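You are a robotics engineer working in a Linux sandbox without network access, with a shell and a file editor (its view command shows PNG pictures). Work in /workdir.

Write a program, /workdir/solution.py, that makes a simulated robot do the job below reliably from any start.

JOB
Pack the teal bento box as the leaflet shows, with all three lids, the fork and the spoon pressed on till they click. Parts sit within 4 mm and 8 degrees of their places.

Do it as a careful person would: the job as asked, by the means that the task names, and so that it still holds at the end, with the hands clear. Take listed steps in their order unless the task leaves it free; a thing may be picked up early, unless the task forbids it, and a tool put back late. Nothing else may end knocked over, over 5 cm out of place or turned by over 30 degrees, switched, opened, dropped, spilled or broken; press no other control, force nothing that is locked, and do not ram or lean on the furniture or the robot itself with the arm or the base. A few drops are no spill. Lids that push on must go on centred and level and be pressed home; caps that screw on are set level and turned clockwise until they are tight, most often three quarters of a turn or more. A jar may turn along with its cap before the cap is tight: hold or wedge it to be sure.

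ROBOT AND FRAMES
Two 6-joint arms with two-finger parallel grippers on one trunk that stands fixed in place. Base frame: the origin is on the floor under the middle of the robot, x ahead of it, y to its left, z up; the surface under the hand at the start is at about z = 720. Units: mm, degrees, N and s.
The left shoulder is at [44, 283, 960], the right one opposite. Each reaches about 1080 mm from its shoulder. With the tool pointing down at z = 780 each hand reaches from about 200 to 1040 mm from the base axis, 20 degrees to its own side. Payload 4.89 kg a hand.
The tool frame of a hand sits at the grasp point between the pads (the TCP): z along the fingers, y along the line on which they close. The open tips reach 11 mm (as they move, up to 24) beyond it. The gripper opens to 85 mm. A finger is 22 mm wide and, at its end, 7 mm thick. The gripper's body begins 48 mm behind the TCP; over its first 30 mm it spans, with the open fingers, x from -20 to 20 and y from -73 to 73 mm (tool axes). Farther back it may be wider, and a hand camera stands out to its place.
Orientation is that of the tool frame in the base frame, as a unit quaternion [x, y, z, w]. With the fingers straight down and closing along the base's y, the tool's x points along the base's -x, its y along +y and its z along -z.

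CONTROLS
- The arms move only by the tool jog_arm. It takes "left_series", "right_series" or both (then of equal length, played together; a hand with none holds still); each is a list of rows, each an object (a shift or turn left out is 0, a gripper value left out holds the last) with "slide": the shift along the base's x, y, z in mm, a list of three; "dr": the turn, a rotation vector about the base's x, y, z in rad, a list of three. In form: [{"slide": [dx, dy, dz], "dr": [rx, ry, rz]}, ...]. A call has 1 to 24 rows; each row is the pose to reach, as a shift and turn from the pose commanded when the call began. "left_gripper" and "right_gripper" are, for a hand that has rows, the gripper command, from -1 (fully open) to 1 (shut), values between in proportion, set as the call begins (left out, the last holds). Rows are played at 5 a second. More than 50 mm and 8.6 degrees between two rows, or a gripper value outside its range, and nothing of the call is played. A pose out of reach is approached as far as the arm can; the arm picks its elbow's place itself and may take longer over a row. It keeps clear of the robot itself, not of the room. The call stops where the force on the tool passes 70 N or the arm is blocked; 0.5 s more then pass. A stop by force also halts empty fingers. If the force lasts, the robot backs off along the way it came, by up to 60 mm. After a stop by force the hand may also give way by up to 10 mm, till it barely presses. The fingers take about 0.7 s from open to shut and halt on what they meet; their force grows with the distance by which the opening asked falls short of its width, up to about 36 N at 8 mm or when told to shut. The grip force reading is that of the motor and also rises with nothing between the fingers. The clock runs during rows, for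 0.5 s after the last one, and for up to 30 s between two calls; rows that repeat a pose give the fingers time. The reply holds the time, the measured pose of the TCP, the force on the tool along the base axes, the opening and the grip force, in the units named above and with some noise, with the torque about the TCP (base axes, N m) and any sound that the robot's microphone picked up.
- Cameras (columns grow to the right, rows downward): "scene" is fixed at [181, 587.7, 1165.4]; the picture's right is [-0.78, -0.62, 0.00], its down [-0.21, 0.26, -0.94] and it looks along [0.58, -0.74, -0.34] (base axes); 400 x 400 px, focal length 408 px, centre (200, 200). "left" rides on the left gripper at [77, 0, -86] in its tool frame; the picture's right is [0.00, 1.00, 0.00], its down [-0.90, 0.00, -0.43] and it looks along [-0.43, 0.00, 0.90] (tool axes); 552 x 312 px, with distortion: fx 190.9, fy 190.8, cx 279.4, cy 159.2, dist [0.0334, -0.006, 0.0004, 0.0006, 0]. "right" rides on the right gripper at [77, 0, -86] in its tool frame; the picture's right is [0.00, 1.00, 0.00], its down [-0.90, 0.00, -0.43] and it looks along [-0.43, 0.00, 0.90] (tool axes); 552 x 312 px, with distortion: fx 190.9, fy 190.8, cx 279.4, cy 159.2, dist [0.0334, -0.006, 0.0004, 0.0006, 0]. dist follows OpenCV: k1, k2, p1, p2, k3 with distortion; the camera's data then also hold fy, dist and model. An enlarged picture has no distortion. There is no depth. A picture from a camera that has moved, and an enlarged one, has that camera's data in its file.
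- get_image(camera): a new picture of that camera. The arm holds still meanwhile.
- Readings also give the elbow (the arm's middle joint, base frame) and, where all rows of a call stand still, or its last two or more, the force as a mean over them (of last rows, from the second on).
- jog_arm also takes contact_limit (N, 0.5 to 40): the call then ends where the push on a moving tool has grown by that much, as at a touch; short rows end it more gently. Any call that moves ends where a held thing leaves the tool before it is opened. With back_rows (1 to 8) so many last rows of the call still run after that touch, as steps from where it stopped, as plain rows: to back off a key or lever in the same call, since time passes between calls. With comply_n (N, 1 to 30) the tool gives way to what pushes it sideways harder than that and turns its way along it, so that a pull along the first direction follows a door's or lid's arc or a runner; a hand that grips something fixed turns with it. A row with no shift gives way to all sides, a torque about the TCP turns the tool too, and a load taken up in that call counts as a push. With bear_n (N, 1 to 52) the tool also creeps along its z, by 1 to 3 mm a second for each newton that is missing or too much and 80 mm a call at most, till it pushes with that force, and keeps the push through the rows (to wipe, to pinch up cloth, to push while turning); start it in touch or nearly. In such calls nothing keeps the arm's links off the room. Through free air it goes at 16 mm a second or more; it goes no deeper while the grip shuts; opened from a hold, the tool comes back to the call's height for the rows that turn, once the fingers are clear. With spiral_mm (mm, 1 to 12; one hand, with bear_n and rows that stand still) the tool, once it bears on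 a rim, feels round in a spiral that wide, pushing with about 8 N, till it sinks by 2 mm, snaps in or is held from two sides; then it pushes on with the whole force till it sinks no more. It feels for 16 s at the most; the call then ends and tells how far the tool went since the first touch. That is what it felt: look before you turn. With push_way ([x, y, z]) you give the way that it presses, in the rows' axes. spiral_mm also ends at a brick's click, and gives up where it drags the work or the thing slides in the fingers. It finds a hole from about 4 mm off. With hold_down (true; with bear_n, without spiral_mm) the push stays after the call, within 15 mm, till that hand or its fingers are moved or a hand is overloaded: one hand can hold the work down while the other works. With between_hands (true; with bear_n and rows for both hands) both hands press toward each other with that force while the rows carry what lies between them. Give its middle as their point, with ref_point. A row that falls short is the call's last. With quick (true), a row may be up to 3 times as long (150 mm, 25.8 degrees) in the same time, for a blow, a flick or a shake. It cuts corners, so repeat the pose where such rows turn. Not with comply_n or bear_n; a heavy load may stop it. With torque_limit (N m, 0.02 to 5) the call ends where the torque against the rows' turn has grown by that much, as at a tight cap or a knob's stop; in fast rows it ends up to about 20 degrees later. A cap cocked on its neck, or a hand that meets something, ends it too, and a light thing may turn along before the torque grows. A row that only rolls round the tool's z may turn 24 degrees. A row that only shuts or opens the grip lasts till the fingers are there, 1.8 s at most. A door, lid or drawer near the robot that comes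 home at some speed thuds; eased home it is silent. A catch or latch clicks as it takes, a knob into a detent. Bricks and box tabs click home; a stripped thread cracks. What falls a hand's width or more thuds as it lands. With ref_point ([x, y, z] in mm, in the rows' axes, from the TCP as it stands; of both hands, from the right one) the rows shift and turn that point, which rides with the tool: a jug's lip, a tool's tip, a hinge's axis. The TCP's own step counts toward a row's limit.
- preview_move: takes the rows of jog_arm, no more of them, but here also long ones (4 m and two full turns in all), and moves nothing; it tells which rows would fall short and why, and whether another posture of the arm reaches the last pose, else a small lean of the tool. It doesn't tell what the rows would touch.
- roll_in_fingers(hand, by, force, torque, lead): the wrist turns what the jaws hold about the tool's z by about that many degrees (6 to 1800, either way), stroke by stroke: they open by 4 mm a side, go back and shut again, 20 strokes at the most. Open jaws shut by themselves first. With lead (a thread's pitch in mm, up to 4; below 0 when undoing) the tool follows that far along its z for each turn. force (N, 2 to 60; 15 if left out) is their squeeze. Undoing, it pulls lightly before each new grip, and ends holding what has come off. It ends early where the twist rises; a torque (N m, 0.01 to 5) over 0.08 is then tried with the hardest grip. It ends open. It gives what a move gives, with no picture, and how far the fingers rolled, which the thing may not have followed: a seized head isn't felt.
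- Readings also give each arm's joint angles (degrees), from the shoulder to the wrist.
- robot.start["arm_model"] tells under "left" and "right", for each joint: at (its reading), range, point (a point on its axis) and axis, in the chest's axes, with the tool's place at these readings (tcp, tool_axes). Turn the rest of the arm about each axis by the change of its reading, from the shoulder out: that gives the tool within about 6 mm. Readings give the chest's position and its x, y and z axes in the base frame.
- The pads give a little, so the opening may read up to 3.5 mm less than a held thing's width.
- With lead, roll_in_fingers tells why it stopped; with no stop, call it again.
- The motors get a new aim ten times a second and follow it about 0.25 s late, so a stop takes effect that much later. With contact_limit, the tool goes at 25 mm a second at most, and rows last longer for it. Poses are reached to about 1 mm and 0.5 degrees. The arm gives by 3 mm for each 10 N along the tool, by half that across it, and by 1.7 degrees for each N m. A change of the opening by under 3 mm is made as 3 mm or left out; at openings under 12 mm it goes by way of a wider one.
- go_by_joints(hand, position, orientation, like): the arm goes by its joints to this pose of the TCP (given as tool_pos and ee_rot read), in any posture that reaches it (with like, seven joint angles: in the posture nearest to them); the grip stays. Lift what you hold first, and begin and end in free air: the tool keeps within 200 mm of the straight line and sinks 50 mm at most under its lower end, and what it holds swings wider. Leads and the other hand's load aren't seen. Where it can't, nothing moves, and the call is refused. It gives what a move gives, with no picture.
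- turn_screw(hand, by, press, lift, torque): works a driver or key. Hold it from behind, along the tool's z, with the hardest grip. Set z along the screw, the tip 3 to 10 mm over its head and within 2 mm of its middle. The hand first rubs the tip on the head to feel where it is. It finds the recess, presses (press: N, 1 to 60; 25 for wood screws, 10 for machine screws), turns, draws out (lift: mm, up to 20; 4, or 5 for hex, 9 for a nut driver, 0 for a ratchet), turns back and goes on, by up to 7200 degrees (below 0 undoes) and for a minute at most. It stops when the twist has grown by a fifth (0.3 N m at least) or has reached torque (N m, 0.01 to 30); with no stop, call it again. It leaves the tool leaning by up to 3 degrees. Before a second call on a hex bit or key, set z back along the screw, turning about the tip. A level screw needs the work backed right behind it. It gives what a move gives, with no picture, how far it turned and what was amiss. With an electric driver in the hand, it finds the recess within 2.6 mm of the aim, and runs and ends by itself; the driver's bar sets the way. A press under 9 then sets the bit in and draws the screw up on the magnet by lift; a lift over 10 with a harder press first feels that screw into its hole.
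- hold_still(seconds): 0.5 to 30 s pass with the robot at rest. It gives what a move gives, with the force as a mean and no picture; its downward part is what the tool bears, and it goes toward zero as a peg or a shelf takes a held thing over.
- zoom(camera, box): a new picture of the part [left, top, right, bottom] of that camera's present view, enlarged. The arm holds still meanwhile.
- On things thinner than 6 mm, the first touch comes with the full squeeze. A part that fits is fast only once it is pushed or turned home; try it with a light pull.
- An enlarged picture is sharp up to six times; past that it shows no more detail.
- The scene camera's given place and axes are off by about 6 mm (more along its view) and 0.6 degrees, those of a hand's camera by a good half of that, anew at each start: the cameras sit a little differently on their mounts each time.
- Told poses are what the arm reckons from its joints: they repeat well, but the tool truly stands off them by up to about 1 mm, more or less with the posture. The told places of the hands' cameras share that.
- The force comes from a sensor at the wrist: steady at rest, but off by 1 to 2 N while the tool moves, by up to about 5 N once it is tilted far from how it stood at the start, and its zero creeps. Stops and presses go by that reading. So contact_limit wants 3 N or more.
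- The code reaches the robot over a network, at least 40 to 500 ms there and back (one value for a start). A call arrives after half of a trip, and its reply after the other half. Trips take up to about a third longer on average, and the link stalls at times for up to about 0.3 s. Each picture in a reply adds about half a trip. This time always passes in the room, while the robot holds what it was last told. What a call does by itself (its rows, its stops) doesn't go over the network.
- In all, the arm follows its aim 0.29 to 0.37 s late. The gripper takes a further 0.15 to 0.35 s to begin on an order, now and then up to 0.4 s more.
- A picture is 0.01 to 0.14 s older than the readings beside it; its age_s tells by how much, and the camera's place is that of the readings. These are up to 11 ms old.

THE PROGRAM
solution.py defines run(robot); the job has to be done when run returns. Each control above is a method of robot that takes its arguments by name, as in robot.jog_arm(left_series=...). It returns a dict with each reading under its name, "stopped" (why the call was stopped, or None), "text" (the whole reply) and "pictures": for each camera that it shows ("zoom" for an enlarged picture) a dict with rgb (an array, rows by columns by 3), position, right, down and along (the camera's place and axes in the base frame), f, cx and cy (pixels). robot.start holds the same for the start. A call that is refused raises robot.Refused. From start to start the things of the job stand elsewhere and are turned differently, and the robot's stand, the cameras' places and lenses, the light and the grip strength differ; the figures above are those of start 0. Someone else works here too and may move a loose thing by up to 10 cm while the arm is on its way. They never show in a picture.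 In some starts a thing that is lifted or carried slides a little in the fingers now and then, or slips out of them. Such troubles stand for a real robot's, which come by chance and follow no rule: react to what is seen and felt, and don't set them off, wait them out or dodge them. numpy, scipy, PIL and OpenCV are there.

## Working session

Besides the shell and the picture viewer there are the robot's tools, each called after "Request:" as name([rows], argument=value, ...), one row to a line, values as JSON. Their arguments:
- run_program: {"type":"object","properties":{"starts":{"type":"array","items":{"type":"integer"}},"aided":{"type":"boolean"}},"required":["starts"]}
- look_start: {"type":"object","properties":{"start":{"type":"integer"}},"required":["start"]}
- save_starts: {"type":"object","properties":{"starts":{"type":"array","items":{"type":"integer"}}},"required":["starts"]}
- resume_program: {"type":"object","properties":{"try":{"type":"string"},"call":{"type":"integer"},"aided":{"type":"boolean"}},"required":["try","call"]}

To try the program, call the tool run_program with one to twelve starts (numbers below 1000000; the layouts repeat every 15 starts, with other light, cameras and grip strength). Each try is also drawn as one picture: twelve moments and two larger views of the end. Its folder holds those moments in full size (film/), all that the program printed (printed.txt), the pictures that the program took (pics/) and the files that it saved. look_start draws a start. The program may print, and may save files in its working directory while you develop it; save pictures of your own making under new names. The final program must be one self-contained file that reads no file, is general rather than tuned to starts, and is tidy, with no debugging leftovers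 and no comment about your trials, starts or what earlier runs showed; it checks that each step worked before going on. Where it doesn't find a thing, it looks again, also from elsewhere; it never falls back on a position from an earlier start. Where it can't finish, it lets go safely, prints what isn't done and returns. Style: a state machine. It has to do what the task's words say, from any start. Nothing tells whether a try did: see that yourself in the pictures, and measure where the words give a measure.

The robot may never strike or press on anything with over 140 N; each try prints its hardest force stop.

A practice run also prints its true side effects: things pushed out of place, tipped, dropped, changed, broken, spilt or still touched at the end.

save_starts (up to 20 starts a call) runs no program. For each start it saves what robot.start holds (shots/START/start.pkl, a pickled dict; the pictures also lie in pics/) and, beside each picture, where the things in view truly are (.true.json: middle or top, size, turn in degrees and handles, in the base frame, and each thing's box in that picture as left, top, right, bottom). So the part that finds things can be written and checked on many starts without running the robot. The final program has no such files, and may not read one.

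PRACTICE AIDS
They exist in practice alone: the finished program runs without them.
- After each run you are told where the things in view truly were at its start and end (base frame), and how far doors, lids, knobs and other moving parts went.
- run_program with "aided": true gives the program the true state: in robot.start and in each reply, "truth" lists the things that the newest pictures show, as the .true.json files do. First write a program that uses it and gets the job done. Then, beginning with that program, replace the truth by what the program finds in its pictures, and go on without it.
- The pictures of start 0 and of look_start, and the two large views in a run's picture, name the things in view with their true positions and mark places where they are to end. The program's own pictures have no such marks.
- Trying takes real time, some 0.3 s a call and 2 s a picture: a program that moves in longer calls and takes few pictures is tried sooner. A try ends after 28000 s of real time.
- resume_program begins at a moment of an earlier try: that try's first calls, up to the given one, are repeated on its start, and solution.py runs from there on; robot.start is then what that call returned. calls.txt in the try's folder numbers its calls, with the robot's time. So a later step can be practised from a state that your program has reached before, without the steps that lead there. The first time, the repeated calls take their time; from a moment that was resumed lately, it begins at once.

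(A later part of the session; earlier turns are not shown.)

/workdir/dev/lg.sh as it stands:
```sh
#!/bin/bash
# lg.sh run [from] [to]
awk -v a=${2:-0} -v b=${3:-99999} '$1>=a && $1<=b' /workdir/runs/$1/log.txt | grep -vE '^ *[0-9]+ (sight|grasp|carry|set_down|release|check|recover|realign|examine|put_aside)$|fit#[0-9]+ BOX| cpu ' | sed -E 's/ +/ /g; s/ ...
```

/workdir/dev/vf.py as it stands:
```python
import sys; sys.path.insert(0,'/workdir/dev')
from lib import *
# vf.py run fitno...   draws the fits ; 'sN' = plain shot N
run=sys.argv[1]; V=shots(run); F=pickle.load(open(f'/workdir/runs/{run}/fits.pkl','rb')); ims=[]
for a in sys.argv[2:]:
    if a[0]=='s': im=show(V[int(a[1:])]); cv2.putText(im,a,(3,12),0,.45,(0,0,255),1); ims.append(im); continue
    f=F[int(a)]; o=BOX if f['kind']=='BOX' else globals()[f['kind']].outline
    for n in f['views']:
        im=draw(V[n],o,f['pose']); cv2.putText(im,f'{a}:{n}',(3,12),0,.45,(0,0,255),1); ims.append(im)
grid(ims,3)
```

```bash
cd /workdir && wc -l src/*.py && cat dev/build.sh && cat dev/dbg.py | head -120
```

```text
   134 src/a_head.py
   113 src/b_robot.py
   237 src/c_vision.py
   227 src/d_parts.py
   391 src/e_plan.py
   206 src/f_hand.py
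   380 src/g_find.py
   699 src/h_task.py
  2387 total
#!/bin/bash
cd /workdir; cat src/[a-y]_*.py > solution.py
[ "$1" = final ] || cat dev/dbg.py $1 >> solution.py
python -m py_compile solution.py && wc -l solution.py; rm -rf __pycache__


# ---- development only ----
import pickle as _pk, re as _re, time as _time
_shots=[]; _fits=[]; _log=open('log.txt','w'); _S={}
def _p(*a):
    print('%4d'%_S['r'].n,*a,file=_log,flush=True)
_picture=Hand.picture
class _Spy:
    def __init__(s,r): s._r=r; s.start=r.start; s.Refused=r.Refused; s.last=r.start; s.n=0; s.truth={}; _S['r']=s
    def __getattr__(s,k):
        f=getattr(s._r,k)
        def g(**kw):
            s.last=r=f(**kw); s.n+=1
            if k=='zoom' and 'heard' in r['text']: _p('   ZOOM heard',[l for l in r['text'].split('\n') if 'heard' in l])
            if k!='zoom':
                h='left' if 'left_series' in kw else 'right'
                extra=[l for l in r['text'].split('\n') if l and not _re.match(r'(t:|left_|right_|chest|truth|\w+ joints allow)',l)]
                if extra or 'contact_limit' in kw or 'bear_n' in kw or (_S.get('state') in ('grasp','release','hand_over') and len(kw.get(h+'_series',()))==4):
                    _p('    ',h[0],{a:b for a,b in kw.items() if 'series' not in a and 'gripper' not in a},np.array(r[h+'_tool_pos']),'F',np.array(r[h+'_contact_force']),'w',r[h+'_grip_width'],r[h+'_grasp_force'],_re.sub(r'\(\w+ hand\)|; the commanded pose is now the measured one|the force on the tool changed by as much as was asked|: ; the commanded pose now lies.*got|; the commanded pose now lies.*got','',' | '.join(extra))[:300])
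            return r
        return g
def _pic(self,*b):
    v=_picture(self,*b); p=dict(self.robot.last['pictures']['zoom'])
    p['jpg']=cv2.imencode('.png',np.asarray(p.pop('rgb')))[1]
    v.no=len(_shots)
    _shots.append(dict(p=p,pos=v.tool[:3,3].copy(),mount=self.mount.copy(),white=self.white,w=self.width,hand=self.name,call=self.robot.n,truth=self.robot.last.get('truth'),state=_S.get('state')))
    return v
Hand.picture=_pic
_kinds={k:v for k,v in list(globals().items()) if isinstance(v,Kind)}
def _oname(o): return next((k for k,v in _kinds.items() if v.outline is o),'BOX')
def _desc(a,b):
    return '%s rot %s'%(b[:3,3]-a[:3,3],np.degrees(turn_between(a,b)))
_fit=fit
def fit(outline,pose,views,spread,reach,*a,**k):
    r=_fit(outline,pose,views,spread,reach,*a,**k)
    if _S.get('state') not in ('survey','seek_box') or (outline is BOX and _S.get('state')=='survey'):
        _fits.append(dict(kind=_oname(outline),start=pose,pose=r.pose,views=[v.no for v in views],match=r.match,state=_S.get('state'),step=_S.get('step')))
        if _S.get('deep',0)==0: _p('     fit#%d'%(len(_fits)-1),_oname(outline),[v.no for v in views],'m %.2f sh %.2f'%(r.match,r.shown),r.pose[:3,3],'lean %.1f'%lean(r.pose),'d',_desc(pose,r.pose))
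    return r
def _quiet(name):
    f=globals()[name]
    def g(*a,**k):
        n=len(_fits); _S['deep']=1
        try: r=f(*a,**k)
        finally: _S['deep']=0
        F=_fits[n:]; i=next((j for j,x in enumerate(F) if x['match']==r.match and (name!='measure' or x['pose'] is r.pose)),0)
        if F and not _S.get('mute'): _p('     fit#%d'%(n+i),name,F[i]['views'],'m',' '.join(('*' if j==i else '')+'%.0f'%(100*x['match']) for j,x in enumerate(F)),'sh %.2f'%r.shown,F[i]['pose'][:3,3],'lean %.1f'%lean(F[i]['pose']),'d',_desc(a[1] if name=='measure' else F[0]['start'],F[i]['pose']))
        return r
    globals()[name]=g
_quiet('measure'); _quiet('measure_held')
def _mute(name):
    f=globals()[name]
    def g(*a,**k):
        _S['deep']=1
        try: return f(*a,**k)
        finally: _S['deep']=0
    globals()[name]=g
_mute('measure_box'); _mute('still_there')
_search=search_pose; _searches=[]
def _kn(kind): return next(k for k,v in _kinds.items() if v is kind)
def search_pose(kind,spot,views,terrain,levels,hints):
    P=_S['packer']; _searches.append(dict(kind=_kn(kind),spot=spot,views=[v.no for v in views],board=P.hand.board,box=P.box,levels=levels,call=P.robot.n,hints=hints,
        others=[(_kn(t.kind),t.pose) for t in P.things if t is not P.thing and not t.vague]))
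    _S['mute']=1
    try: r=_search(kind,spot,views,terrain,levels,hints)
    finally: _S['mute']=0
    _p('     search#%d'%(len(_searches)-1),[v.no for v in views],r and 'm %.2f fit#%d'%(r.match,next(i for i,f in enumerate(_fits) if f['pose'] is r.pose)))
    return r
_bel=believable
def believable(kind,found,views,terrain):
    r=_bel(kind,found,views,terrain); s=colour_share(kind,found.pose,views,terrain)
    if not r or s<0.5 or found.match<0.55: _p('     believable',kind.name,r,'m %.2f share %.2f'%(found.match,s))
    return r
_states=[]
def _wrap(name):
    f=getattr(Packer,name)
    def g(self):
        _S['state']=name; _S['packer']=self; _S['step']=self.step.name if self.step else ''; t=_time.process_time()
        if name not in('choose','judge','plan'): _p(name)
        if name in('choose','survey'): _states.append(dict(call=self.robot.n,name=name,board=self.hand.board,box=self.box,shot=len(_shots),things=[(_kn(t.kind),t.pose,t.vague,t.packed) for t in self.things]))
        try: nxt=f(self)
        except Exception as e:
            _p('  !!',repr(e)); raise
        finally:
            if _time.process_time()-t>4: _p('  cpu %.0fs'%(_time.process_time()-t))
        if name in('plan','make_room') and nxt in(self.sight,self.grasp):
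            m=self.move; _p('=====',self.step.name,'try',self.step.tries,'LR'[m.side<0],'cost %.1f'%m.cost,'staged'*m.staged,('PASS w%.0f%s'%(m.onward.width,'s'*m.onward.staged) if m.onward else ''),'w',m.width,'room %.1f'%m.room,'tilt %.0f %.0f'%(lean(self.thing.pose@m.grasp@DOWN),lean(m.place@m.grasp@DOWN)),self.thing.middle)
        if name=='survey': _p('  found',[(t.kind.name[:6],*t.middle.round().astype(int).tolist()) for t in self.things if not t.packed and (t.vague or self.surveys==1)])
        if name=='calibrate_cameras':
            for h in self.hands.values(): _p(h.name,h.mount[:3],np.degrees(h.mount[3:6]),100*h.mount[6:],h.board[:3,3],heading(h.board))
        
        if name=='make_room' and nxt==self.push: m=self.move; _p('  PUSH',self.thing.kind.name,'LR'[m.side<0],'cost %.1f'%m.cost,'way',(m.place-self.thing.pose)[:3,3],'from',self.thing.middle,'tilt %.0f'%lean(self.thing.pose@m.grasp@DOWN))
        if nxt==self.slide_box: m=self.move; _p('  SLIDE','LR'[m.side<0],'cost %.1f'%m.cost,'way',(m.place-self.box_top().pose)[:3,3],'at',m.grasp[:3,3])
        if name=='release': _p('  left at',_desc(self.move.place,self.thing.pose))
        if name=='judge': _p('  judged',self.thing.kind.name,np.array(self.errors_of(self.thing,self.step)) if self.thing.kind is self.step.kind else '',self.thing.packed,'->',nxt.__name__)
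        if name=='examine':
            th=self.thing; T=[t for t in self.robot.last.get('truth') or _shots[-1]['truth'] or [] if 'centre' in t]; T=sorted(T,key=lambda t:np.linalg.norm(t['centre']-th.middle)+100*(th.kind.name.split()[-1] not in t['name']))
            _p('  examined',th.kind.name,nxt.__name__,th.middle,'lean %.0f'%lean(th.pose),'TRUE',*([T[0][k] for k in('name','centre','tilt','yaw')] if T else ''))
        if name in('make_room','put_aside','recover'): _p('  ->',nxt and nxt.__name__,self.thing and self.thing.kind.name)
        if name in('inspect','realign'): _p('  box',_desc(self.hand.board,self.box))
        if name=='inspect': _p('  undone',[s.name for s in self.steps if s.thing is None][:3])
        if _S.get('stop') and _S['stop'](self,name): return None
        return nxt
    g.__name__=name; setattr(Packer,name,g)
for _n in ('seek_box calibrate_cameras survey choose sight grasp carry set_down release press check recover finish inspect make_room put_aside examine judge hand_over realign plan push slide_box').split():
    if hasattr(Packer,_n): _wrap(_n)
_run=run
def run(robot):
    np.set_printoptions(precision=1,suppress=True,linewidth=200)
    _S['r']=spy=_Spy(robot); import os; _p(os.getcwd())
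    try: _run(spy)
    finally: _pk.dump(_shots,open('shots.pkl','wb')); _pk.dump(_fits,open('fits.pkl','wb')); _pk.dump(_searches,open('searches.pkl','wb')); _pk.dump(_states,open('states.pkl','wb')); _log.close()
```

```bash
cd /workdir && W=190 dev/lg.sh 029_start234 270 345 | head -110
```

```text
 270 fit#211 measure_held [81] m 97 97 *100 99 99 99 sh 0.59 [860.5 44.5 788.2] lean 0.3 d [0.2 0.3 0.1] rot [-0. 0. -0.]
 272 l cl6 [859.9 44. 772.2] F [-0.4 0.4 -0.6] w 38.7 1.8 
 273 l cl5 [859.3 44.4 764.7] F [-0.8 0.3 0.5] w 38.7 1.2 
 274 l [859.3 44.4 764.7] F [-0.4 0.1 0.] w 51.9 0.0 
 275 l [859.4 44.5 809.6] F [-0.4 0.1 0.2] w 51.9 0.0 
 275 left at [-0.2 0.2 0.2] rot [0.3 -0. -0.1]
 279 fit#220 measure [82, 83] m 97 96 97 95 96 *95 sh 0.94 [859.9 44.9 732.9] lean 0.0 d [-0. -0.3 -0.2] rot [-0.3 0. -3.5]
 279 judged wrap [0.2 0. 0.] True -> choose
 279 ===== back wrap's pick try 1 L cost 14.7 w 12.7 room 13.9 tilt 46 42 [692.3 97.7 735.3]
 283 fit#226 measure [84, 85] m 100 100 100 100 100 *100 sh 0.71 [676. 91.9 735.2] lean 90.0 d [0.9 -2.5 0.6] rot [-0.4 2. 0.2]
 285 l cl6 [714.1 102.3 755.2] F [0.6 -0.1 3.1] w 31.7 0.0 
 286 l [713.1 101.9 754.7] F [-0.6 1.2 0.6] w 12.8 20.6 
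 288 fit#232 measure_held [86] m 22 22 0 54 54 *72 sh 0.56 [919.1 44.5 776.7] lean 6.4 d [-14.1 -1.2 -0.1] rot [-1.1 6.1 0.]
 288 fit#233 WRAP [86] m 0.96 sh 0.54 [931.3 45.1 734.4] lean 0.0 d [-1.4 -1.1 -0.] rot [0. 0. 0.]
 288 !! Blocked('the pick has slid too far in the fingers')
 290 -> carry pick
 292 fit#236 measure_held [87] m 57 57 *64 57 62 57 sh 0.56 [930.8 45.4 777.] lean 0.1 d [-0. 0. 0.] rot [-0. -0. -0.]
 294 fit#240 measure_held [88] m *70 70 70 72 73 83 sh 0.54 [942.3 96.1 791.7] lean 0.1 d [-0.2 -0. 0.1] rot [-0. -0. -0.]
 294 fit#246 WRAP [88] m 0.89 sh 0.47 [931.2 45.8 734.4] lean 0.0 d [-0.1 0.7 -0.] rot [-0. 0. 0.]
 294 !! Blocked('the pick has slid too far in the fingers')
 296 -> carry pick
 298 fit#249 measure_held [89] m 60 60 *64 60 73 63 sh 0.56 [931.4 45.9 777.4] lean 0.1 d [-0. 0. -0.] rot [-0. 0. -0.]
 300 fit#255 measure_held [90] m 76 76 *75 76 75 92 sh 0.54 [942.1 97.2 791.7] lean 0.2 d [0. 0. 0.] rot [0. 0. -0.]
 300 fit#259 WRAP [90] m 0.87 sh 0.47 [931.2 45.6 734.4] lean 0.0 d [-0. -0.2 -0.] rot [0. -0. 0.]
 300 !! Blocked('the pick has slid too far in the fingers')
 302 -> put_aside pick
 302 -> carry pick
 304 fit#263 measure_held [91] m 73 73 62 *72 73 75 sh 0.58 [720.3 -169.6 775.7] lean 0.6 d [0.6 -0.3 -1.1] rot [0.4 0.5 0.]
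 306 l cl6 [710.5 -164.4 770.5] F [2.7 0.8 1.7] w 12.8 20.5 
 307 l cl5 [710.1 -165.1 767.8] F [3. 0.1 2.3] w 12.8 20.3 
 308 l [710.1 -165.1 767.7] F [3.4 0.2 2.1] w 30.8 0.1 
 309 l [710. -164.9 812.9] F [3.1 0.3 1.2] w 30.8 0.1 
 309 left at [-0.2 -0.4 0.4] rot [0.2 -0.1 -0.4]
 313 fit#271 measure [92, 93] m 0 0 0 0 0 *0 sh 1.00 [719.6 -170.2 728.9] lean 0.0 d [-0. -0.1 -0.4] rot [-0.2 0.1 -0.]
 313 believable pick False m 0.00 share 0.00
 322 search#1 [94, 95, 96, 97] None
 322 examined pick survey [720.7 -171.2 747.] lean 0 TRUE
 322 survey
 339 found [('pick', 642, -139, 726)]
```

```bash
cd /workdir && cat src/h_task.py | sed -n 1,360p
```

```text
# ---------------------------------------------------------------------------------------------
# The job
# ---------------------------------------------------------------------------------------------

@dataclass(eq=False)
class Step:
    """One part's place, given in the frame of the box or of the part of the `base` step.

    The part meets its seat `entry` mm above its place, and the jaws let go of it `short` mm above
    it. If it is then too high or has yet to click, the shut fingers press on its `spot` with `force`.
    """
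    name: str
    kind: Kind
    offset: np.ndarray
    entry: float
    base: "Step" = None
    short: float = 0.0
    spot: tuple = None
    force: float = 15.0
    clicks: bool = False
    thing: Thing = None
    clicked: bool = False
    tries: int = 0
    fumbles: int = 0
    misses: int = 0
    pushes: int = 0


def leaflet_steps():
    """The steps in the leaflet's order. The back of the box is +x, and its left is +y."""
    def seated(name, kind, x, y):
        return Step(name, kind, shift(x * SEAT_X, y * SEAT_Y, FLOOR), 5)

    dividers = [Step(name + " divider", DIVIDER, shift(0, y * SLOT_Y, FLOOR), 36, spot=(0, 0, 36))
                for name, y in (("right", -1), ("left", 1))]
    pots = [seated("pepper pot", PEPPER_POT, 1, -1), seated("tofu pot", TOFU_POT, -1, -1)]
    lids = [Step(one.name + "'s lid", POT_LID, shift(z=22), 6.5, one, 0, (0, 0, 9.5), 35, True) for one in pots]
    cups = [seated("carrot cup", CARROT_CUP, 1, 0), seated("broccoli cup", BROCCOLI_CUP, -1, 0)]
    wraps = [seated("back wrap", WRAP, 1, 1), seated("front wrap", WRAP, -1, 1)]
    picks = [Step(one.name + "'s pick", PICK, shift(z=4.2), 21, one, 8, (0, 0, 35), 5) for one in wraps]
    lid = Step("big lid", BIG_LID, shift(z=42.7) @ turn("z", 90), 5.5, None, 0, (0, 0, 35), 38, True)
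    ice = Step("ice pack", ICE_PACK, shift(0, -TRAY_Y, 11), 6, lid)
    cutlery = [Step(kind.name, kind, shift(-1, y, 15), 10, lid, 0, (14, 0, 9.2), 35, True)
               for kind, y in ((FORK, FORK_Y), (SPOON, SPOON_Y))]
    return dividers + pots + lids + cups + wraps + picks + [lid, ice] + cutlery


SEARCH_ORDER = (BIG_LID, ICE_PACK, POT_LID, SPOON, CARROT_CUP, BROCCOLI_CUP, FORK, PEPPER_POT, TOFU_POT, DIVIDER,
                WRAP, PICK)
SURVEY_TARGETS = ((70, 110), (50, 340), (-160, 340), (-160, 110))
SURVEY_EYES = ((0, 0, 390), (-120, 60, 330), (40, -110, 330), (-60, -40, 460))
# Where a part that does not enter its seat is tried next: along the pads, and the way they close.
RETRY_SHIFTS = ((0, 0), (0, 0), (0, 1.2), (0, -1.2), (1.3, 0.5), (-1.3, -0.5), (-0.5, 2.2), (0.5, -2.2))
PICK_RETRY_SHIFTS = ((0, 0), (1.5, 0), (-1.5, 0), (0, 1.3), (0, -1.3))
# From this cost on a part counts as hemmed in.
HARD = 20
# How far from its place the box may be slid for a while.
SLIDES = (25, 45, 70)
MOST_TRIES, MOST_SETBACKS, MOST_SLIDES, MOST_TROUBLES = 24, 9, 10, 60


class Packer:
    """The state machine. Each state is a method that returns the next state, or None at the end.

    choose, plan, sight, grasp, carry, set_down, release, check, judge and press put one part in its place.
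    survey, examine, make_room, push, slide_box, hand_over, put_aside and recover deal with parts gone astray.
    inspect looks over the box before it is shut, at the end and whenever something has been `upset`.
    """

    def __init__(self, robot):
        self.robot = robot
        self.hands = {side: Hand(robot, name) for side, name in ((1, "left"), (-1, "right"))}
        self.hand = self.hands[-1]
        self.steps, self.things = leaflet_steps(), []
        self.blanks = {kind: [] for kind in SEARCH_ORDER}
        self.box = self.step = self.thing = self.move = self.examined = None
        self.surveys = self.troubles = self.setbacks = self.misses = self.presses = self.slides = 0
        self.inspected = self.upset = False
        self.chance = np.random.default_rng(0)

    def run(self):
        state = self.seek_box
        while state is not None and self.troubles < MOST_TROUBLES + 5:
            try:
                state = state()
            except Exception as trouble:
                print("Trouble:", trouble)
                self.troubles += 1
                state = self.recover
            for hand in self.hands.values():
                if hand.heard_click and self.step:
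                    self.step.clicked = True
                hand.heard_click = False
        undone = [step.name for step in self.steps if step.thing is None]
        print("Not done: " + ", ".join(undone) if undone else "The box is packed.")

    # What the states share

    def terrain(self, *without):
        return Terrain(self.hand.board, self.box, [thing for thing in self.things if thing not in without])

    def others_than(self, thing):
        return [other for other in self.things if other is not thing and not other.vague]

    def next_step(self):
        return next((step for step in self.steps if step.thing is None), None)

    def home_of(self, step):
        return (step.base.thing.pose if step.base else self.box) @ step.offset

    def levels(self):
        """The heights that loose things rest on: the table, the board and the cutlery rests."""
        return [self.hand.board[2, 3] + level for level in (TABLE_Z - BOARD_Z, 0, 8)]

    def over_box(self, thing):
        return bool(np.all(np.abs(apply(inverse(self.box), thing.middle)[:2]) < (85, 120)))

    def retry_shifts(self):
        return PICK_RETRY_SHIFTS if self.thing.kind is PICK else RETRY_SHIFTS

    def wanted(self):
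        """The parts to be moved next: those that lie loose in or on the box, else those that the step calls for."""
        loose = [thing for thing in self.things if not thing.packed]
        return [thing for thing in loose if self.over_box(thing)] or [thing for thing in loose if thing.kind is self.step.kind]

    def box_top(self):
        """The big lid once it is on, else the box itself."""
        return next((thing for thing in self.things if thing.packed and thing.kind is BIG_LID), Thing(OPEN_BOX, self.box))

    def box_astray(self):
        return apart(self.box, self.hand.board) > 15

    def box_stands_at(self, pose):
        """Takes the box to stand at the pose, and what is packed to have gone along with it."""
        pose = shift(*pose[:2, 3], self.box[2, 3]) @ turn("z", heading(pose))
        change, self.box = pose @ inverse(self.box), pose
        for thing in self.things:
            if thing.packed:
                thing.pose = change @ thing.pose
        return change

    def follow_box(self, views):
        """Finds out whether the box has been pushed, and returns the change. Once it is shut, its lid tells."""
        lid = self.box_top()
        if lid.kind is OPEN_BOX:
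            return self.box_stands_at(measure_box(self.box, views))
        found = fit(BIG_LID.outline, lid.pose, views, (8, 8, 0, 0, 0, 4), 8)
        return self.box_stands_at(found.pose @ inverse(lid.pose) @ self.box if found.match > 0.55 else self.box)

    def follow(self, thing, views):
        """Finds out whether a loose thing has been nudged."""
        terrain = self.terrain(thing, self.thing)
        found = fit(thing.kind.outline, thing.pose, views, (10, 10, 0, 0, 0, 10), 12, terrain)
        if found.match > 0.6 and found.shown > 0.5:
            thing.pose = found.pose

    def errors_of(self, thing, step):
        """How far the thing is beside and above the step's place, and how far it is turned from it."""
        home = self.home_of(step)
        off = apply(inverse(home), thing.middle) - thing.kind.middle
        turned = min(np.linalg.norm(turn_between(pose, thing.pose)) for pose in alike(thing.kind, [home]))
        return math.hypot(*off[:2]), off[2], lean(thing.pose) if thing.kind.turns is ROUND else math.degrees(turned)

    def unpack(self, thing):
        """Counts the thing, and what sits on it, as loose again and in need of a new look."""
        for step in self.steps:
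            if step.thing and (step.thing is thing or step.base and step.base.thing is None):
                step.thing.packed, step.thing.vague, step.thing = False, True, None

    def park(self, hand):
        home = shift(430, 450 * hand.side, 1030) @ DOWN
        if distance(hand.pose, home) > 20:
            hand.travel(home, self.terrain())

    def reckon_for(self, hand):
        """Makes that hand the working one, and tells all poses as its joints would."""
        change, self.hand = hand.board @ inverse(self.hand.board), hand
        self.box = change @ self.box
        for thing in self.things:
            thing.pose = change @ thing.pose
        for move in filter(None, (self.move, self.move and self.move.onward)):
            move.place = change @ move.place

    def use(self, side):
        """Goes on with that side's hand, the other being out of its way."""
        self.park(self.hands[-side])
        self.reckon_for(self.hands[side])

    def look_over(self, tool, points, terrain, opening=None, sides=(1, 0)):
        """Pictures of the points from over the tool pose (0) and from a little to its side (1)."""
        hand, views = self.hand, []
        inward = np.sign(tool[:3, 1] @ (SHOULDER * (1, hand.side, 1) - tool[:3, 3]))
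        away = (50 * inward * tool[:3, 1] - 25 * tool[:3, 0]) * (1, 1, 0) + 20 * UP
        for share in sides:
            over = hand.above(shift(*(share * away)) @ tool, terrain, opening or hand.width)
            hand.travel(over if hand.held else hand.drawn_back(over, points), terrain, opening)
            views.append(hand.look_at(np.vstack([points, apply(hand.pose, hand.load)])))
        return views

    def look_around(self, spot, radius):
        """Pictures from four sides of all within the radius of the spot, by an empty hand."""
        self.use(-self.hand.side if self.hand.held else 1 if spot[1] > -40 else -1)
        terrain, views = self.terrain(), []
        for x, y in ((-1, -1), (-1, 1), (1, 1), (1, -1)):
            self.hand.peer(spot + (165 + radius / 2) * np.array([0.3 * x, 0.3 * y, 1]), spot, terrain)
            views.append(self.hand.look_at(spot + np.vstack([circle(radius, -15), circle(radius, 15)])))
        return views

    def begin(self, thing, move):
        """Takes a planned move in hand."""
        self.thing, self.move, thing.vague = thing, move, False
        self.setbacks = self.misses = self.presses = 0
        self.use(move.side)
        return self.grasp if thing is self.examined else self.sight

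    # Getting to know the table

    def seek_box(self):
        for hand in self.hands.values():
            hand.slide(shift(430, 450 * hand.side, 1030) @ DOWN, 40, opening=FULLY_OPEN)
        for x, y in product((640, 520, 740), (-80, 150, -300)):
            self.hand.slide(self.hand.within_reach(shift(x, y, 1080) @ DOWN, 20), 40)
            box = find_box(self.hand.picture(60, 60, 500, 309))
            if box is not None:
                self.box = self.hands[1].board = self.hands[-1].board = box
                return self.calibrate_cameras
        print("The teal box is not in sight.")
        return None

    def calibrate_cameras(self):
        for side in (-1, 1):
            self.use(side)
            hand, terrain, views = self.hand, self.terrain(), []
            for (x, y, z), roll, opening in (((-90, 0, 290), 0, 85), ((0, 90, 300), -80, 70), ((-60, 30, 420), 0, 55),
                                             ((-40, -60, 290), 80, 40), ((30, 20, 330), 155, 25)):
                hand.peer(self.box[:3, 3] + (x, y * side, z), self.box[:3, 3] + 40 * UP, terrain, roll * side, opening)
                views.append(hand.picture(130, 80, 430, 250))
            mount, found = calibrate(views, self.box)
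            if found.match < 0.6:
                raise Blocked("the box's outline does not fit the pictures")
            hand.mount, hand.board, self.box = mount, found.pose, found.pose
        return self.survey

    def survey(self):
        """Looks over the whole table for the loose parts, each time from other places."""
        views = []
        for side in (self.hand.side, -self.hand.side):
            self.use(side)
            hand, terrain = self.hand, self.terrain()
            for x, y in SURVEY_TARGETS:
                target = apply(hand.board, (x, y * side, 0))
                hand.peer(target + np.multiply(SURVEY_EYES[self.surveys % len(SURVEY_EYES)], (1, side, 1)), target, terrain)
                views.append(hand.picture(135, 78, 425, 242))
        self.follow_box(views)
        known = [thing for thing in self.others_than(None) if thing.packed or still_there(thing, views, self.terrain(thing))]
        table = TableMap(views, self.hand.board, self.box, known)
        needed = [step.kind for step in self.steps]
        for kind in SEARCH_ORDER:
            if table.count(kind) < needed.count(kind):
                table.find(kind, needed.count(kind) - table.count(kind))
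        for kind in SEARCH_ORDER:
            if table.count(kind) < needed.count(kind) and not table.guess(kind, self.blanks[kind]):
                self.blanks[kind].clear()
        for thing in table.things if self.surveys else ():
            same = [old for old in self.things if old.kind is thing.kind and np.linalg.norm(old.middle - thing.middle) < 7]
            thing.pose, thing.vague = (same[0].pose, same[0].vague) if same else (thing.pose, True)
        self.things, self.surveys = table.things, self.surveys + 1
        return self.choose

    def examine(self):
        """Finds out how a part lies that has been moved or has fallen."""
        thing = self.thing
        views = self.look_around(thing.middle, thing.kind.radius + 35)
        others = self.others_than(thing)
        for other in others:
            if not other.packed and np.linalg.norm(other.middle - thing.middle) < thing.kind.radius + 35:
                self.follow(other, views)
        views = [without_lookalikes(view, thing.kind, others, True) for view in views]
        homes = [self.home_of(self.step)] if thing.kind is self.step.kind else []
        hints = [home for home in homes if np.linalg.norm(apply(home, thing.kind.middle) - thing.middle) < 25]
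        found = search_pose(thing.kind, thing.middle, views, Terrain(self.hand.board, self.box, others), self.levels(), hints)
        if found is None:
            self.blanks[thing.kind].append(thing.middle)
            self.things.remove(thing)
            return self.survey
        thing.pose, thing.vague, thing.afar, self.examined, self.presses = found.pose, False, False, thing, 0
        return self.judge

    def inspect(self):
        """Makes sure that what has been packed is still in its place, and the box too, unless it hems a part in there."""
        views = self.look_around(self.box[:3, 3] + 35 * UP, 135)
        self.follow_box(views)
        for step in self.steps:
            if step.thing and not still_there(step.thing, views, self.terrain(step.thing)):
                self.unpack(step.thing)
        self.inspected, self.upset = True, False
        home = self.hand.board
        if self.box_astray() and not any(
                thing.vague or self.cost_with_box_at(home, thing) > self.cost_with_box_at(self.box, thing) + 3
                for thing in self.beside_box(home, 45)) and self.plan_box(home):
            return self.slide_box
        pending = self.step and self.step is self.next_step() and self.examined and self.examined is self.thing
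        return self.judge if pending else self.choose

    def realign(self):
        """Has the free hand see whether a part that did not enter its seat has pushed the box."""
        views = self.look_around(self.box[:3, 3] + 35 * UP, 135)
        self.move.place = self.follow_box(views) @ self.move.place
        self.use(self.move.side)
        return self.carry

    # Packing one part

    def choose(self):
        """Takes the next step in hand, and sees to it that all is known that it needs."""
        step = self.step = self.next_step()
        if step is None:
            return self.finish if self.inspected else self.inspect
        if step.tries >= MOST_TRIES or self.troubles >= MOST_TROUBLES:
            return self.finish
        wanted = self.wanted()
        self.thing = max(wanted, key=lambda thing: (thing.vague, thing.kind is step.kind), default=None)
        due = self.upset or not self.inspected and (step.kind is BIG_LID or self.box_astray())
        if wanted and not self.thing.vague and due:
            return self.inspect
        step.tries += 1
        return self.survey if not wanted else self.examine if self.thing.vague else self.plan

    def plan(self):
        """Picks the part, the hand and the grasp. A part that cannot go to its place is first brought into the open."""
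        step, wanted = self.step, self.wanted()
        place = self.home_of(step) @ shift(z=step.short)
        moves = {thing: plan_move(thing.kind, thing.pose, place, self.terrain(thing))
                 for thing in wanted if thing.kind is step.kind}
        if not any(moves.values()):
            moves = {thing: plan_aside(thing.kind, thing.pose, self.terrain(thing)) for thing in wanted
                     if self.over_box(thing) or room_around(thing.kind, thing.pose, self.terrain(thing)).min() < 40}
        self.move = cheapest(moves.values())
        if self.move:
            self.thing = next(thing for thing in moves if moves[thing] is self.move)
        easy = self.move and self.move.room > 1.5 and not step.fumbles
        if self.thing.afar and not (easy and self.move.cost < HARD):
            return self.examine
        return self.begin(self.thing, self.move) if easy else self.make_room

    def sight(self):
        """Measures the part from close by."""
        thing, move = self.thing, self.move
        views = self.look_over(thing.pose @ move.grasp, apply(thing.pose, 1.2 * thing.kind.shell), self.terrain(),
                               jaw_opening(move.width + 36))
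        terrain = self.terrain(thing)
        found = measure(thing.kind, thing.pose, views, terrain, self.levels())
        if not believable(thing.kind, found, views, terrain):
            self.things.remove(thing)
            return self.survey
        if wrong_way_up(thing.kind, found.pose, views):
            return self.examine
        before, thing.pose, thing.afar = thing.pose @ move.grasp, found.pose, False
```

```bash
cd /workdir && cat src/h_task.py | sed -n 360,700p
```

```text
        before, thing.pose, thing.afar = thing.pose @ move.grasp, found.pose, False
        cost, room = rate_poses(move.side, np.array([before, thing.pose @ move.grasp]), move.width + TAKING_GAP, terrain)
        move.room, self.examined = room[1], thing
        return self.grasp if cost[1] < cost[0] + 6 else self.choose

    def grasp(self):
        hand, thing, move = self.hand, self.thing, self.move
        tool, opening = thing.pose @ move.grasp, jaw_opening(move.width + TAKING_GAP + move.room)
        self.examined, self.inspected, self.step.clicked = None, False, False
        if not (hand.come_down(tool, self.terrain(), opening, move.sink) and hand.take(thing, move)):
            self.step.fumbles += 1
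            raise Blocked("the fingers did not get hold of the " + thing.kind.name)
        if self.over_box(thing):
            hand.rise(70)
        return self.carry

    def carry(self):
        """Brings the part over its place, and measures both it and what it goes onto."""
        hand, thing, move, held = self.hand, self.thing, self.move, self.hand.held
        terrain = self.terrain(thing)
        for side in (0, 1):
            view, = self.look_over(move.place @ inverse(held.pose), apply(move.place, 1.3 * thing.kind.shell), terrain, sides=(side,))
            found = measure_held(thing.kind, held.pose, move.width, view, self.others_than(thing))
            if found.match > (0.5 if side else 0.7):
                held.pose = found.pose
                break
        if found.match < 0.3 and not hand.grips(thing.kind, move.width):
            raise Blocked("the " + thing.kind.name + " is no longer in the hand")
        if move.onward:
            return self.hand_over
        base = self.step.base and self.step.base.thing
        if base and base.kind is not BIG_LID and not move.staged:
            for solid in thing.kind.solids:
                view.hide(apply(view.tool @ held.pose, solid), 2.0)
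            found = fit(base.kind.outline, base.pose, [view], (1, 1, 0, 0, 0, 0.3), 2.4, self.terrain(thing, base))
            if found.match > 0.6 and found.shown > 0.2:
                move.place, base.pose = found.pose @ inverse(base.pose) @ move.place, found.pose
        as_held = [replace(move, cost=0, grasp=inverse(held.pose))]
        setting = plan_setting(as_held, [move.place], terrain) or plan_setting(as_held, alike(thing.kind, [move.place]), terrain)
        slip = move.grasp @ held.pose
        if setting is None and (np.linalg.norm(apply(slip, thing.kind.middle) - thing.kind.middle) > 6 or lean(slip) > 8):
            self.setbacks += 3
            raise Blocked("the " + thing.kind.name + " has slid too far in the fingers")
        self.move = setting or move
        return self.set_down

    def set_down(self):
        """Lowers the part into its seat."""
        hand, step, kind, staged = self.hand, self.step, self.thing.kind, self.move.staged
        terrain = self.terrain(self.thing)
        tool, shifts = self.move.place @ inverse(hand.held.pose), self.retry_shifts()
        along, across = shifts[0 if staged else step.misses % len(shifts)]
        tool = shift(*(along * np.cross(tool[:3, 1], UP) + across * tool[:3, 1])[:2]) @ tool
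        hand.travel(hand.above(tool, terrain, hand.width), terrain)
        if kind is DIVIDER and not staged:
            tool = self.thread_in(tool)
        elif hand.feel_to(shift(z=3 if staged else 3 + step.entry - step.short) @ tool) > (8 if staged else 3):
            raise self.miss("met something on its way down")
        gently = staged or kind.give or kind is PICK
        high = hand.push_down(tool, 5 if gently else 8, not gently)
        if high > min(0.75 * (step.entry - step.short), 4 if kind is PICK else np.inf) and not (staged or hand.heard_click):
            raise self.miss("did not enter its seat")
        return self.release

    def miss(self, how):
        """Counts a miss. A divider may have swung in the fingers then, which the camera, seeing it edge on, cannot tell."""
        self.step.misses += not self.move.staged
        self.misses += len(RETRY_SHIFTS) if self.thing.kind is DIVIDER else 1
        return Blocked("the " + self.thing.kind.name + " " + how)

    def thread_in(self, tool):
        """A divider is nearly as long as the box is wide: it passes the rim askew and is then turned square."""
        hand, held, free, length = self.hand, self.hand.held.pose, self.hand.force, self.move.place[:3, 0]
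        square = shift(z=RIM - FLOOR - 4) @ tool
        askew = max((square @ held @ turn("z", about) @ inverse(held) for about in (22, -22)),
                    key=lambda pose: min(spare_reach(hand.side, pose), ROLL_LIMIT - abs(roll_of(hand.side, pose))))
        hand.slide(shift(z=9) @ askew)
        if hand.feel_to(askew) > 3:
            raise self.miss("met something on its way down")
        hand.play(rows_between(askew, square, 9) + [square])
        push = (hand.force - free) @ length
        return shift(*(0.7 * np.sign(push) * (abs(push) > 1.5) * length)) @ shift(*(hand.pose - square)[:2, 3]) @ tool

    def release(self):
        hand, thing = self.hand, self.thing
        thing.pose = hand.pose @ hand.held.pose
        room = rate_poses(hand.side, hand.pose[None], self.move.width + LEAVING_GAP, self.terrain(thing))[1][0]
        hand.let_go(jaw_opening(self.move.width + LEAVING_GAP + max(room, 0)))
        hand.rise(HOVER)
        return self.check

    def check(self):
        """Measures the part where it was let go."""
        hand, thing = self.hand, self.thing
        views = self.look_over(shift(z=-HOVER) @ hand.pose, apply(thing.pose, 1.2 * thing.kind.shell), self.terrain(),
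                               jaw_opening(thing.kind.rests[0].holds[0].width + 36), (0, 1))
        levels = self.levels() if self.move and self.move.staged else [self.home_of(self.step)[2, 3]]
        found = measure(thing.kind, thing.pose, views, self.terrain(thing), levels)
        if not believable(thing.kind, found, views, self.terrain(thing)):
            thing.vague = True
            return self.examine
        thing.pose, self.examined = found.pose, thing
        return self.judge

    def judge(self):
        """Decides from the part's measured pose whether it is home, is to be pressed or is to be taken up again."""
        thing, step = self.thing, self.step
        if thing.kind is not step.kind:
            return self.choose
        aside, high, turned = self.errors_of(thing, step)
        if thing.kind is BIG_LID and step.clicked and abs(high) < 3.5 and turned < 45 and lean(thing.pose) < 3:
            self.box_stands_at(thing.pose @ inverse(step.offset))
            aside = turned = 0
        if step.clicks and step.clicked:
            home = aside < 8 and abs(high) < 6 and turned < 10
        else:
            home = math.hypot(aside, high) < 3.2 and high < 2.5 and turned < 5
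            home &= not step.clicks or (self.presses == 2 and step.tries > 4)
        if home:
            step.thing, thing.packed = thing, True
            self.upset |= aside > 1.5 and not (step.base or self.inspected)
        elif step.spot and self.presses < 2 and aside < 3 and -4 < high < step.entry + 2 and turned < 10:
            return self.press
        elif self.over_box(thing):
            self.upset = not self.inspected
        return self.choose

    def press(self):
        """Presses the part home with the shut fingers."""
        thing, step = self.thing, self.step
        depth = max(self.errors_of(thing, step)[1], 0)
        for side in (self.hand.side, -self.hand.side):
            self.use(side)
            tool = plan_press(apply(thing.pose, step.spot) - depth * UP, side, self.terrain(thing))
            if tool is not None:
                hand, self.presses, self.inspected = self.hand, self.presses + 1, False
                self.move = self.examined = None
                hand.travel(hand.above(shift(z=depth) @ tool, self.terrain(), 0), self.terrain(), 0)
                hand.feel_to(shift(z=depth + 3) @ tool)
                thing.pose = shift(z=np.clip(hand.push_down(tool, step.force), 0, depth) - depth) @ thing.pose
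                hand.rise(HOVER)
                return self.check
        return self.choose

    # Putting things right

    def hand_over(self):
        """The other hand takes the part over, coming in along its own fingers."""
        giver, taker, thing, move = self.hand, self.hands[-self.hand.side], self.thing, self.move
        terrain, opening = self.terrain(thing), jaw_opening(move.onward.width + PASSING_GAP)
        giver.travel(move.place @ inverse(giver.held.pose), terrain)
        thing.pose = giver.pose @ giver.held.pose
        self.reckon_for(taker)
        try:
            tool = thing.pose @ move.onward.grasp
            taker.travel(tool @ shift(z=-100), terrain, opening)
            taker.slide(tool @ shift(z=-30))
            taken = taker.feel_to(tool) < 3 and taker.take(thing, move.onward)
        finally:
            if taker.held:
                self.move, idle, opening = move.onward, giver, jaw_opening(move.width + PASSING_GAP)
            else:
                self.reckon_for(giver)
                idle = taker
            idle.let_go(opening)
            idle.slide(idle.pose @ shift(z=-100))
            self.park(idle)
        if not taken:
            raise Blocked("the other hand did not get hold of the " + thing.kind.name)
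        return self.carry

    def make_room(self):
        """Frees a part that is hard to get at: the box or the neighbours in its way are moved, or it is pushed."""
        thing, step = self.thing, self.step
        easier = min(taking_cost(thing.kind, thing.pose, self.terrain(thing)) - 3, HARD)
        if thing in self.beside_box(self.box, 45):
            places = [shift(*way) @ self.hand.board for far in SLIDES for way in circle(far, 0, 8)]
            costs = [self.cost_with_box_at(place, thing) if self.clear_for_box(place) else np.inf for place in places]
            for index in np.argsort(costs + np.repeat(SLIDES, 8) / 8):
                if costs[index] < easier and self.plan_box(places[index]):
                    return self.slide_box
        blocking = self.in_the_way(easier)
        push = None if blocking else self.next_push()
        if push and push.cost < easier and step.pushes < 2 + step.fumbles:
            self.move = push
            return self.push
        for other in blocking or ([] if self.move else self.neighbours(25)):
            move = other.shifts < 2 and plan_aside(other.kind, other.pose, self.terrain(other))
            if move:
                self.unpack(other)
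                other.shifts += 1
                return self.begin(other, move)
        push = self.next_push() if blocking else push
        if self.move and not (push and step.fumbles > 2 + 2 * step.pushes):
            return self.begin(thing, self.move)
        self.move, thing.vague = push, push is None
        return self.push if push else self.survey

    def next_push(self):
        """A push for the part, or None. If pushes fail, they begin ever nearer to it, and last on it unless it would dent."""
        thing, terrain = self.thing, self.terrain(self.thing)
        for run_up in np.roll(RUN_UPS, -max(self.step.pushes - 1, 0)):
            crowded = self.terrain() if run_up > 5 or thing.kind is WRAP else terrain
            push = plan_push(thing.kind, thing.pose, run_up, terrain, crowded, self.chance)
            if push:
                return push
        return None

    def neighbours(self, reach):
        """The things within reach of the part that can be moved, the nearest first."""
        thing = self.thing
        fast = [step.base.thing for step in self.steps if step.base and step.thing]
        fast += [step.thing for step in self.steps if step.clicks or step.kind is DIVIDER]
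        gaps = {other: cdist(apply(thing.pose, thing.kind.skin), apply(other.pose, other.kind.skin)).min()
                for other in self.others_than(thing) if other not in fast and (self.over_box(thing) or not other.packed)}
        return sorted((other for other in gaps if gaps[other] < reach), key=gaps.get)

    def in_the_way(self, easier):
        """The neighbours without which it costs less than `easier` to take the part."""
        def cost_without(others):
            return taking_cost(self.thing.kind, self.thing.pose, self.terrain(self.thing, *others))

        near = self.neighbours(60)
        for other in near[::-1]:
            rest = [one for one in near if one is not other]
            near = rest if cost_without(rest) < easier else near
        return near if cost_without(near) < easier else []

    def beside_box(self, place, reach):
        """The loose things outside the box that it would come within reach of at the place."""
        return [thing for thing in self.things if not thing.packed and not self.over_box(thing) and np.any(np.all(
            np.abs(apply(inverse(place) @ thing.pose, thing.kind.skin)[:, :2]) < OPEN_BOX.points[:, :2].max(axis=0) + reach, axis=1))]

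    def cost_with_box_at(self, place, thing):
        others = [Thing(other.kind, place @ inverse(self.box) @ other.pose) if other.packed else other
                  for other in self.things if other is not thing]
        return taking_cost(thing.kind, thing.pose, Terrain(self.hand.board, place, others))

    def clear_for_box(self, place):
        """Whether the box would stay on the board at the place, and meet no loose thing or fixture there."""
        x, y, _ = apply(inverse(self.hand.board), place[:3, 3])
        return self.slides < MOST_SLIDES and -50 < x < 42 and abs(y) < 90 and not self.beside_box(place, 5)

    def plan_box(self, place):
        """Plans the move that slides the box to the place; tells whether there is one."""
        top = self.box_top()
        terrain = Terrain(self.hand.board, shift(z=-RIM) @ self.box, [thing for thing in self.things if thing is not top])
        move = self.clear_for_box(place) and plan_slide(top, place @ inverse(self.box) @ top.pose, terrain)
        self.move = move or self.move
        return bool(move)

    def slide_box(self):
        """Takes the box by a wall or by its lid's handle and slides it along the board."""
        self.use(self.move.side)
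        hand, move, top = self.hand, self.move, self.box_top()
        opening = jaw_opening(move.width + TAKING_GAP + move.room)
        self.slides, self.examined = self.slides + 1, None
        for thing in self.beside_box(self.box, 6):
            thing.vague = True
        try:
            if hand.come_down(top.pose @ move.grasp, self.terrain(), opening) and hand.take(top, move):
                start = hand.pose
                hand.slide(move.place @ inverse(top.pose) @ start, 4.0, contact_limit=20)
                self.box_stands_at(hand.pose @ inverse(start) @ self.box)
        finally:
            hand.let_go(opening)
        hand.rise(HOVER)
        return self.inspect

    def push(self):
        """Comes down beside the part, or as far down its edge as the fingers get, and pushes it along."""
        self.use(self.move.side)
        hand, thing, move, terrain = self.hand, self.thing, self.move, self.terrain()
        tool, way = thing.pose @ move.grasp, (move.place - thing.pose)[:3, 3]
        self.step.pushes += 1
        self.examined, self.inspected, self.upset, thing.vague = None, False, True, True
        hand.travel(hand.above(tool, terrain, move.width), terrain, move.width)
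        if hand.feel_to(shift(z=-move.sink) @ tool) < 2 + move.sink + move.room:
            start = hand.pose
            hand.play(rows_between(start, shift(*way) @ start, 12), contact_limit=8)
            thing.pose = shift(*(0.6 * distance(start, hand.pose) * unit(way))) @ thing.pose
            hand.slide(shift(*(-3 * unit(way))) @ hand.pose)
        hand.rise(HOVER)
        return self.examine

    def put_aside(self):
        """Brings the held part to a free spot, so that it can be taken anew."""
        hand, kind, terrain = self.hand, self.thing.kind, self.terrain(self.thing)
        as_held = [replace(self.move, cost=0, grasp=inverse(hand.held.pose), staged=True, onward=None)]
        for pose in [rest.pose for rest in kind.rests] + [hand.pose @ hand.held.pose]:
            spots = staging_places(kind, pose, terrain)
            move = spots and plan_setting(as_held, alike(kind, spots), terrain)
            if move:
                self.move = move
                return self.carry
        hand.feel_to(shift(z=-120) @ hand.pose)
        return self.release

    def still_held(self):
        """Whether the hand has its part. A soft one is pinched too lightly to be felt for sure, so it is looked for."""
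        hand, held = self.hand, self.hand.held
        if held is None or hand.grips(held.kind, self.move.width):
            return held is not None
        if not held.kind.give:
            return False
        view = hand.look_at(apply(hand.pose, hand.load))
        return measure_held(held.kind, held.pose, self.move.width, view, self.others_than(self.thing)).match > 0.55

    def recover(self):
        """Draws the hand back. What it still holds is tried again; else the table is surveyed anew."""
        if not all(hand.mount.any() for hand in self.hands.values()):
            return self.seek_box if self.troubles < 8 else None
        self.upset = True
        if self.hands[-self.hand.side].held:
            self.hand.rise(HOVER)
            self.use(-self.hand.side)
        hand = self.hand
        hand.play([hand.pose] * 2)
        self.setbacks += 1
        if hand.held and self.setbacks > MOST_SETBACKS + 4:
            hand.feel_to(shift(z=-120) @ hand.pose)
            return self.release
        hand.rise(HOVER / 2 if hand.held else HOVER)
        if self.still_held():
            hopeful = self.misses < len(self.retry_shifts()) and self.setbacks < MOST_SETBACKS and self.troubles < MOST_TROUBLES
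            return self.put_aside if not hopeful else self.realign if self.misses and not self.move.staged else self.carry
        if hand.held:
            hand.let_go(jaw_opening(self.move.width + TAKING_GAP + 4))
        if self.thing in self.things and not self.thing.packed:
            self.things.remove(self.thing)
        return self.survey if self.troubles < MOST_TROUBLES else self.finish

    def finish(self):
        for hand in self.hands.values():
            self.park(hand)
        return None


def run(robot):
    Packer(robot).run()
```

```bash
cd /workdir && python dev/vf.py 029_start234 226 227 232 236 240 255 263 s86 s88
```

```text
(no output)
```

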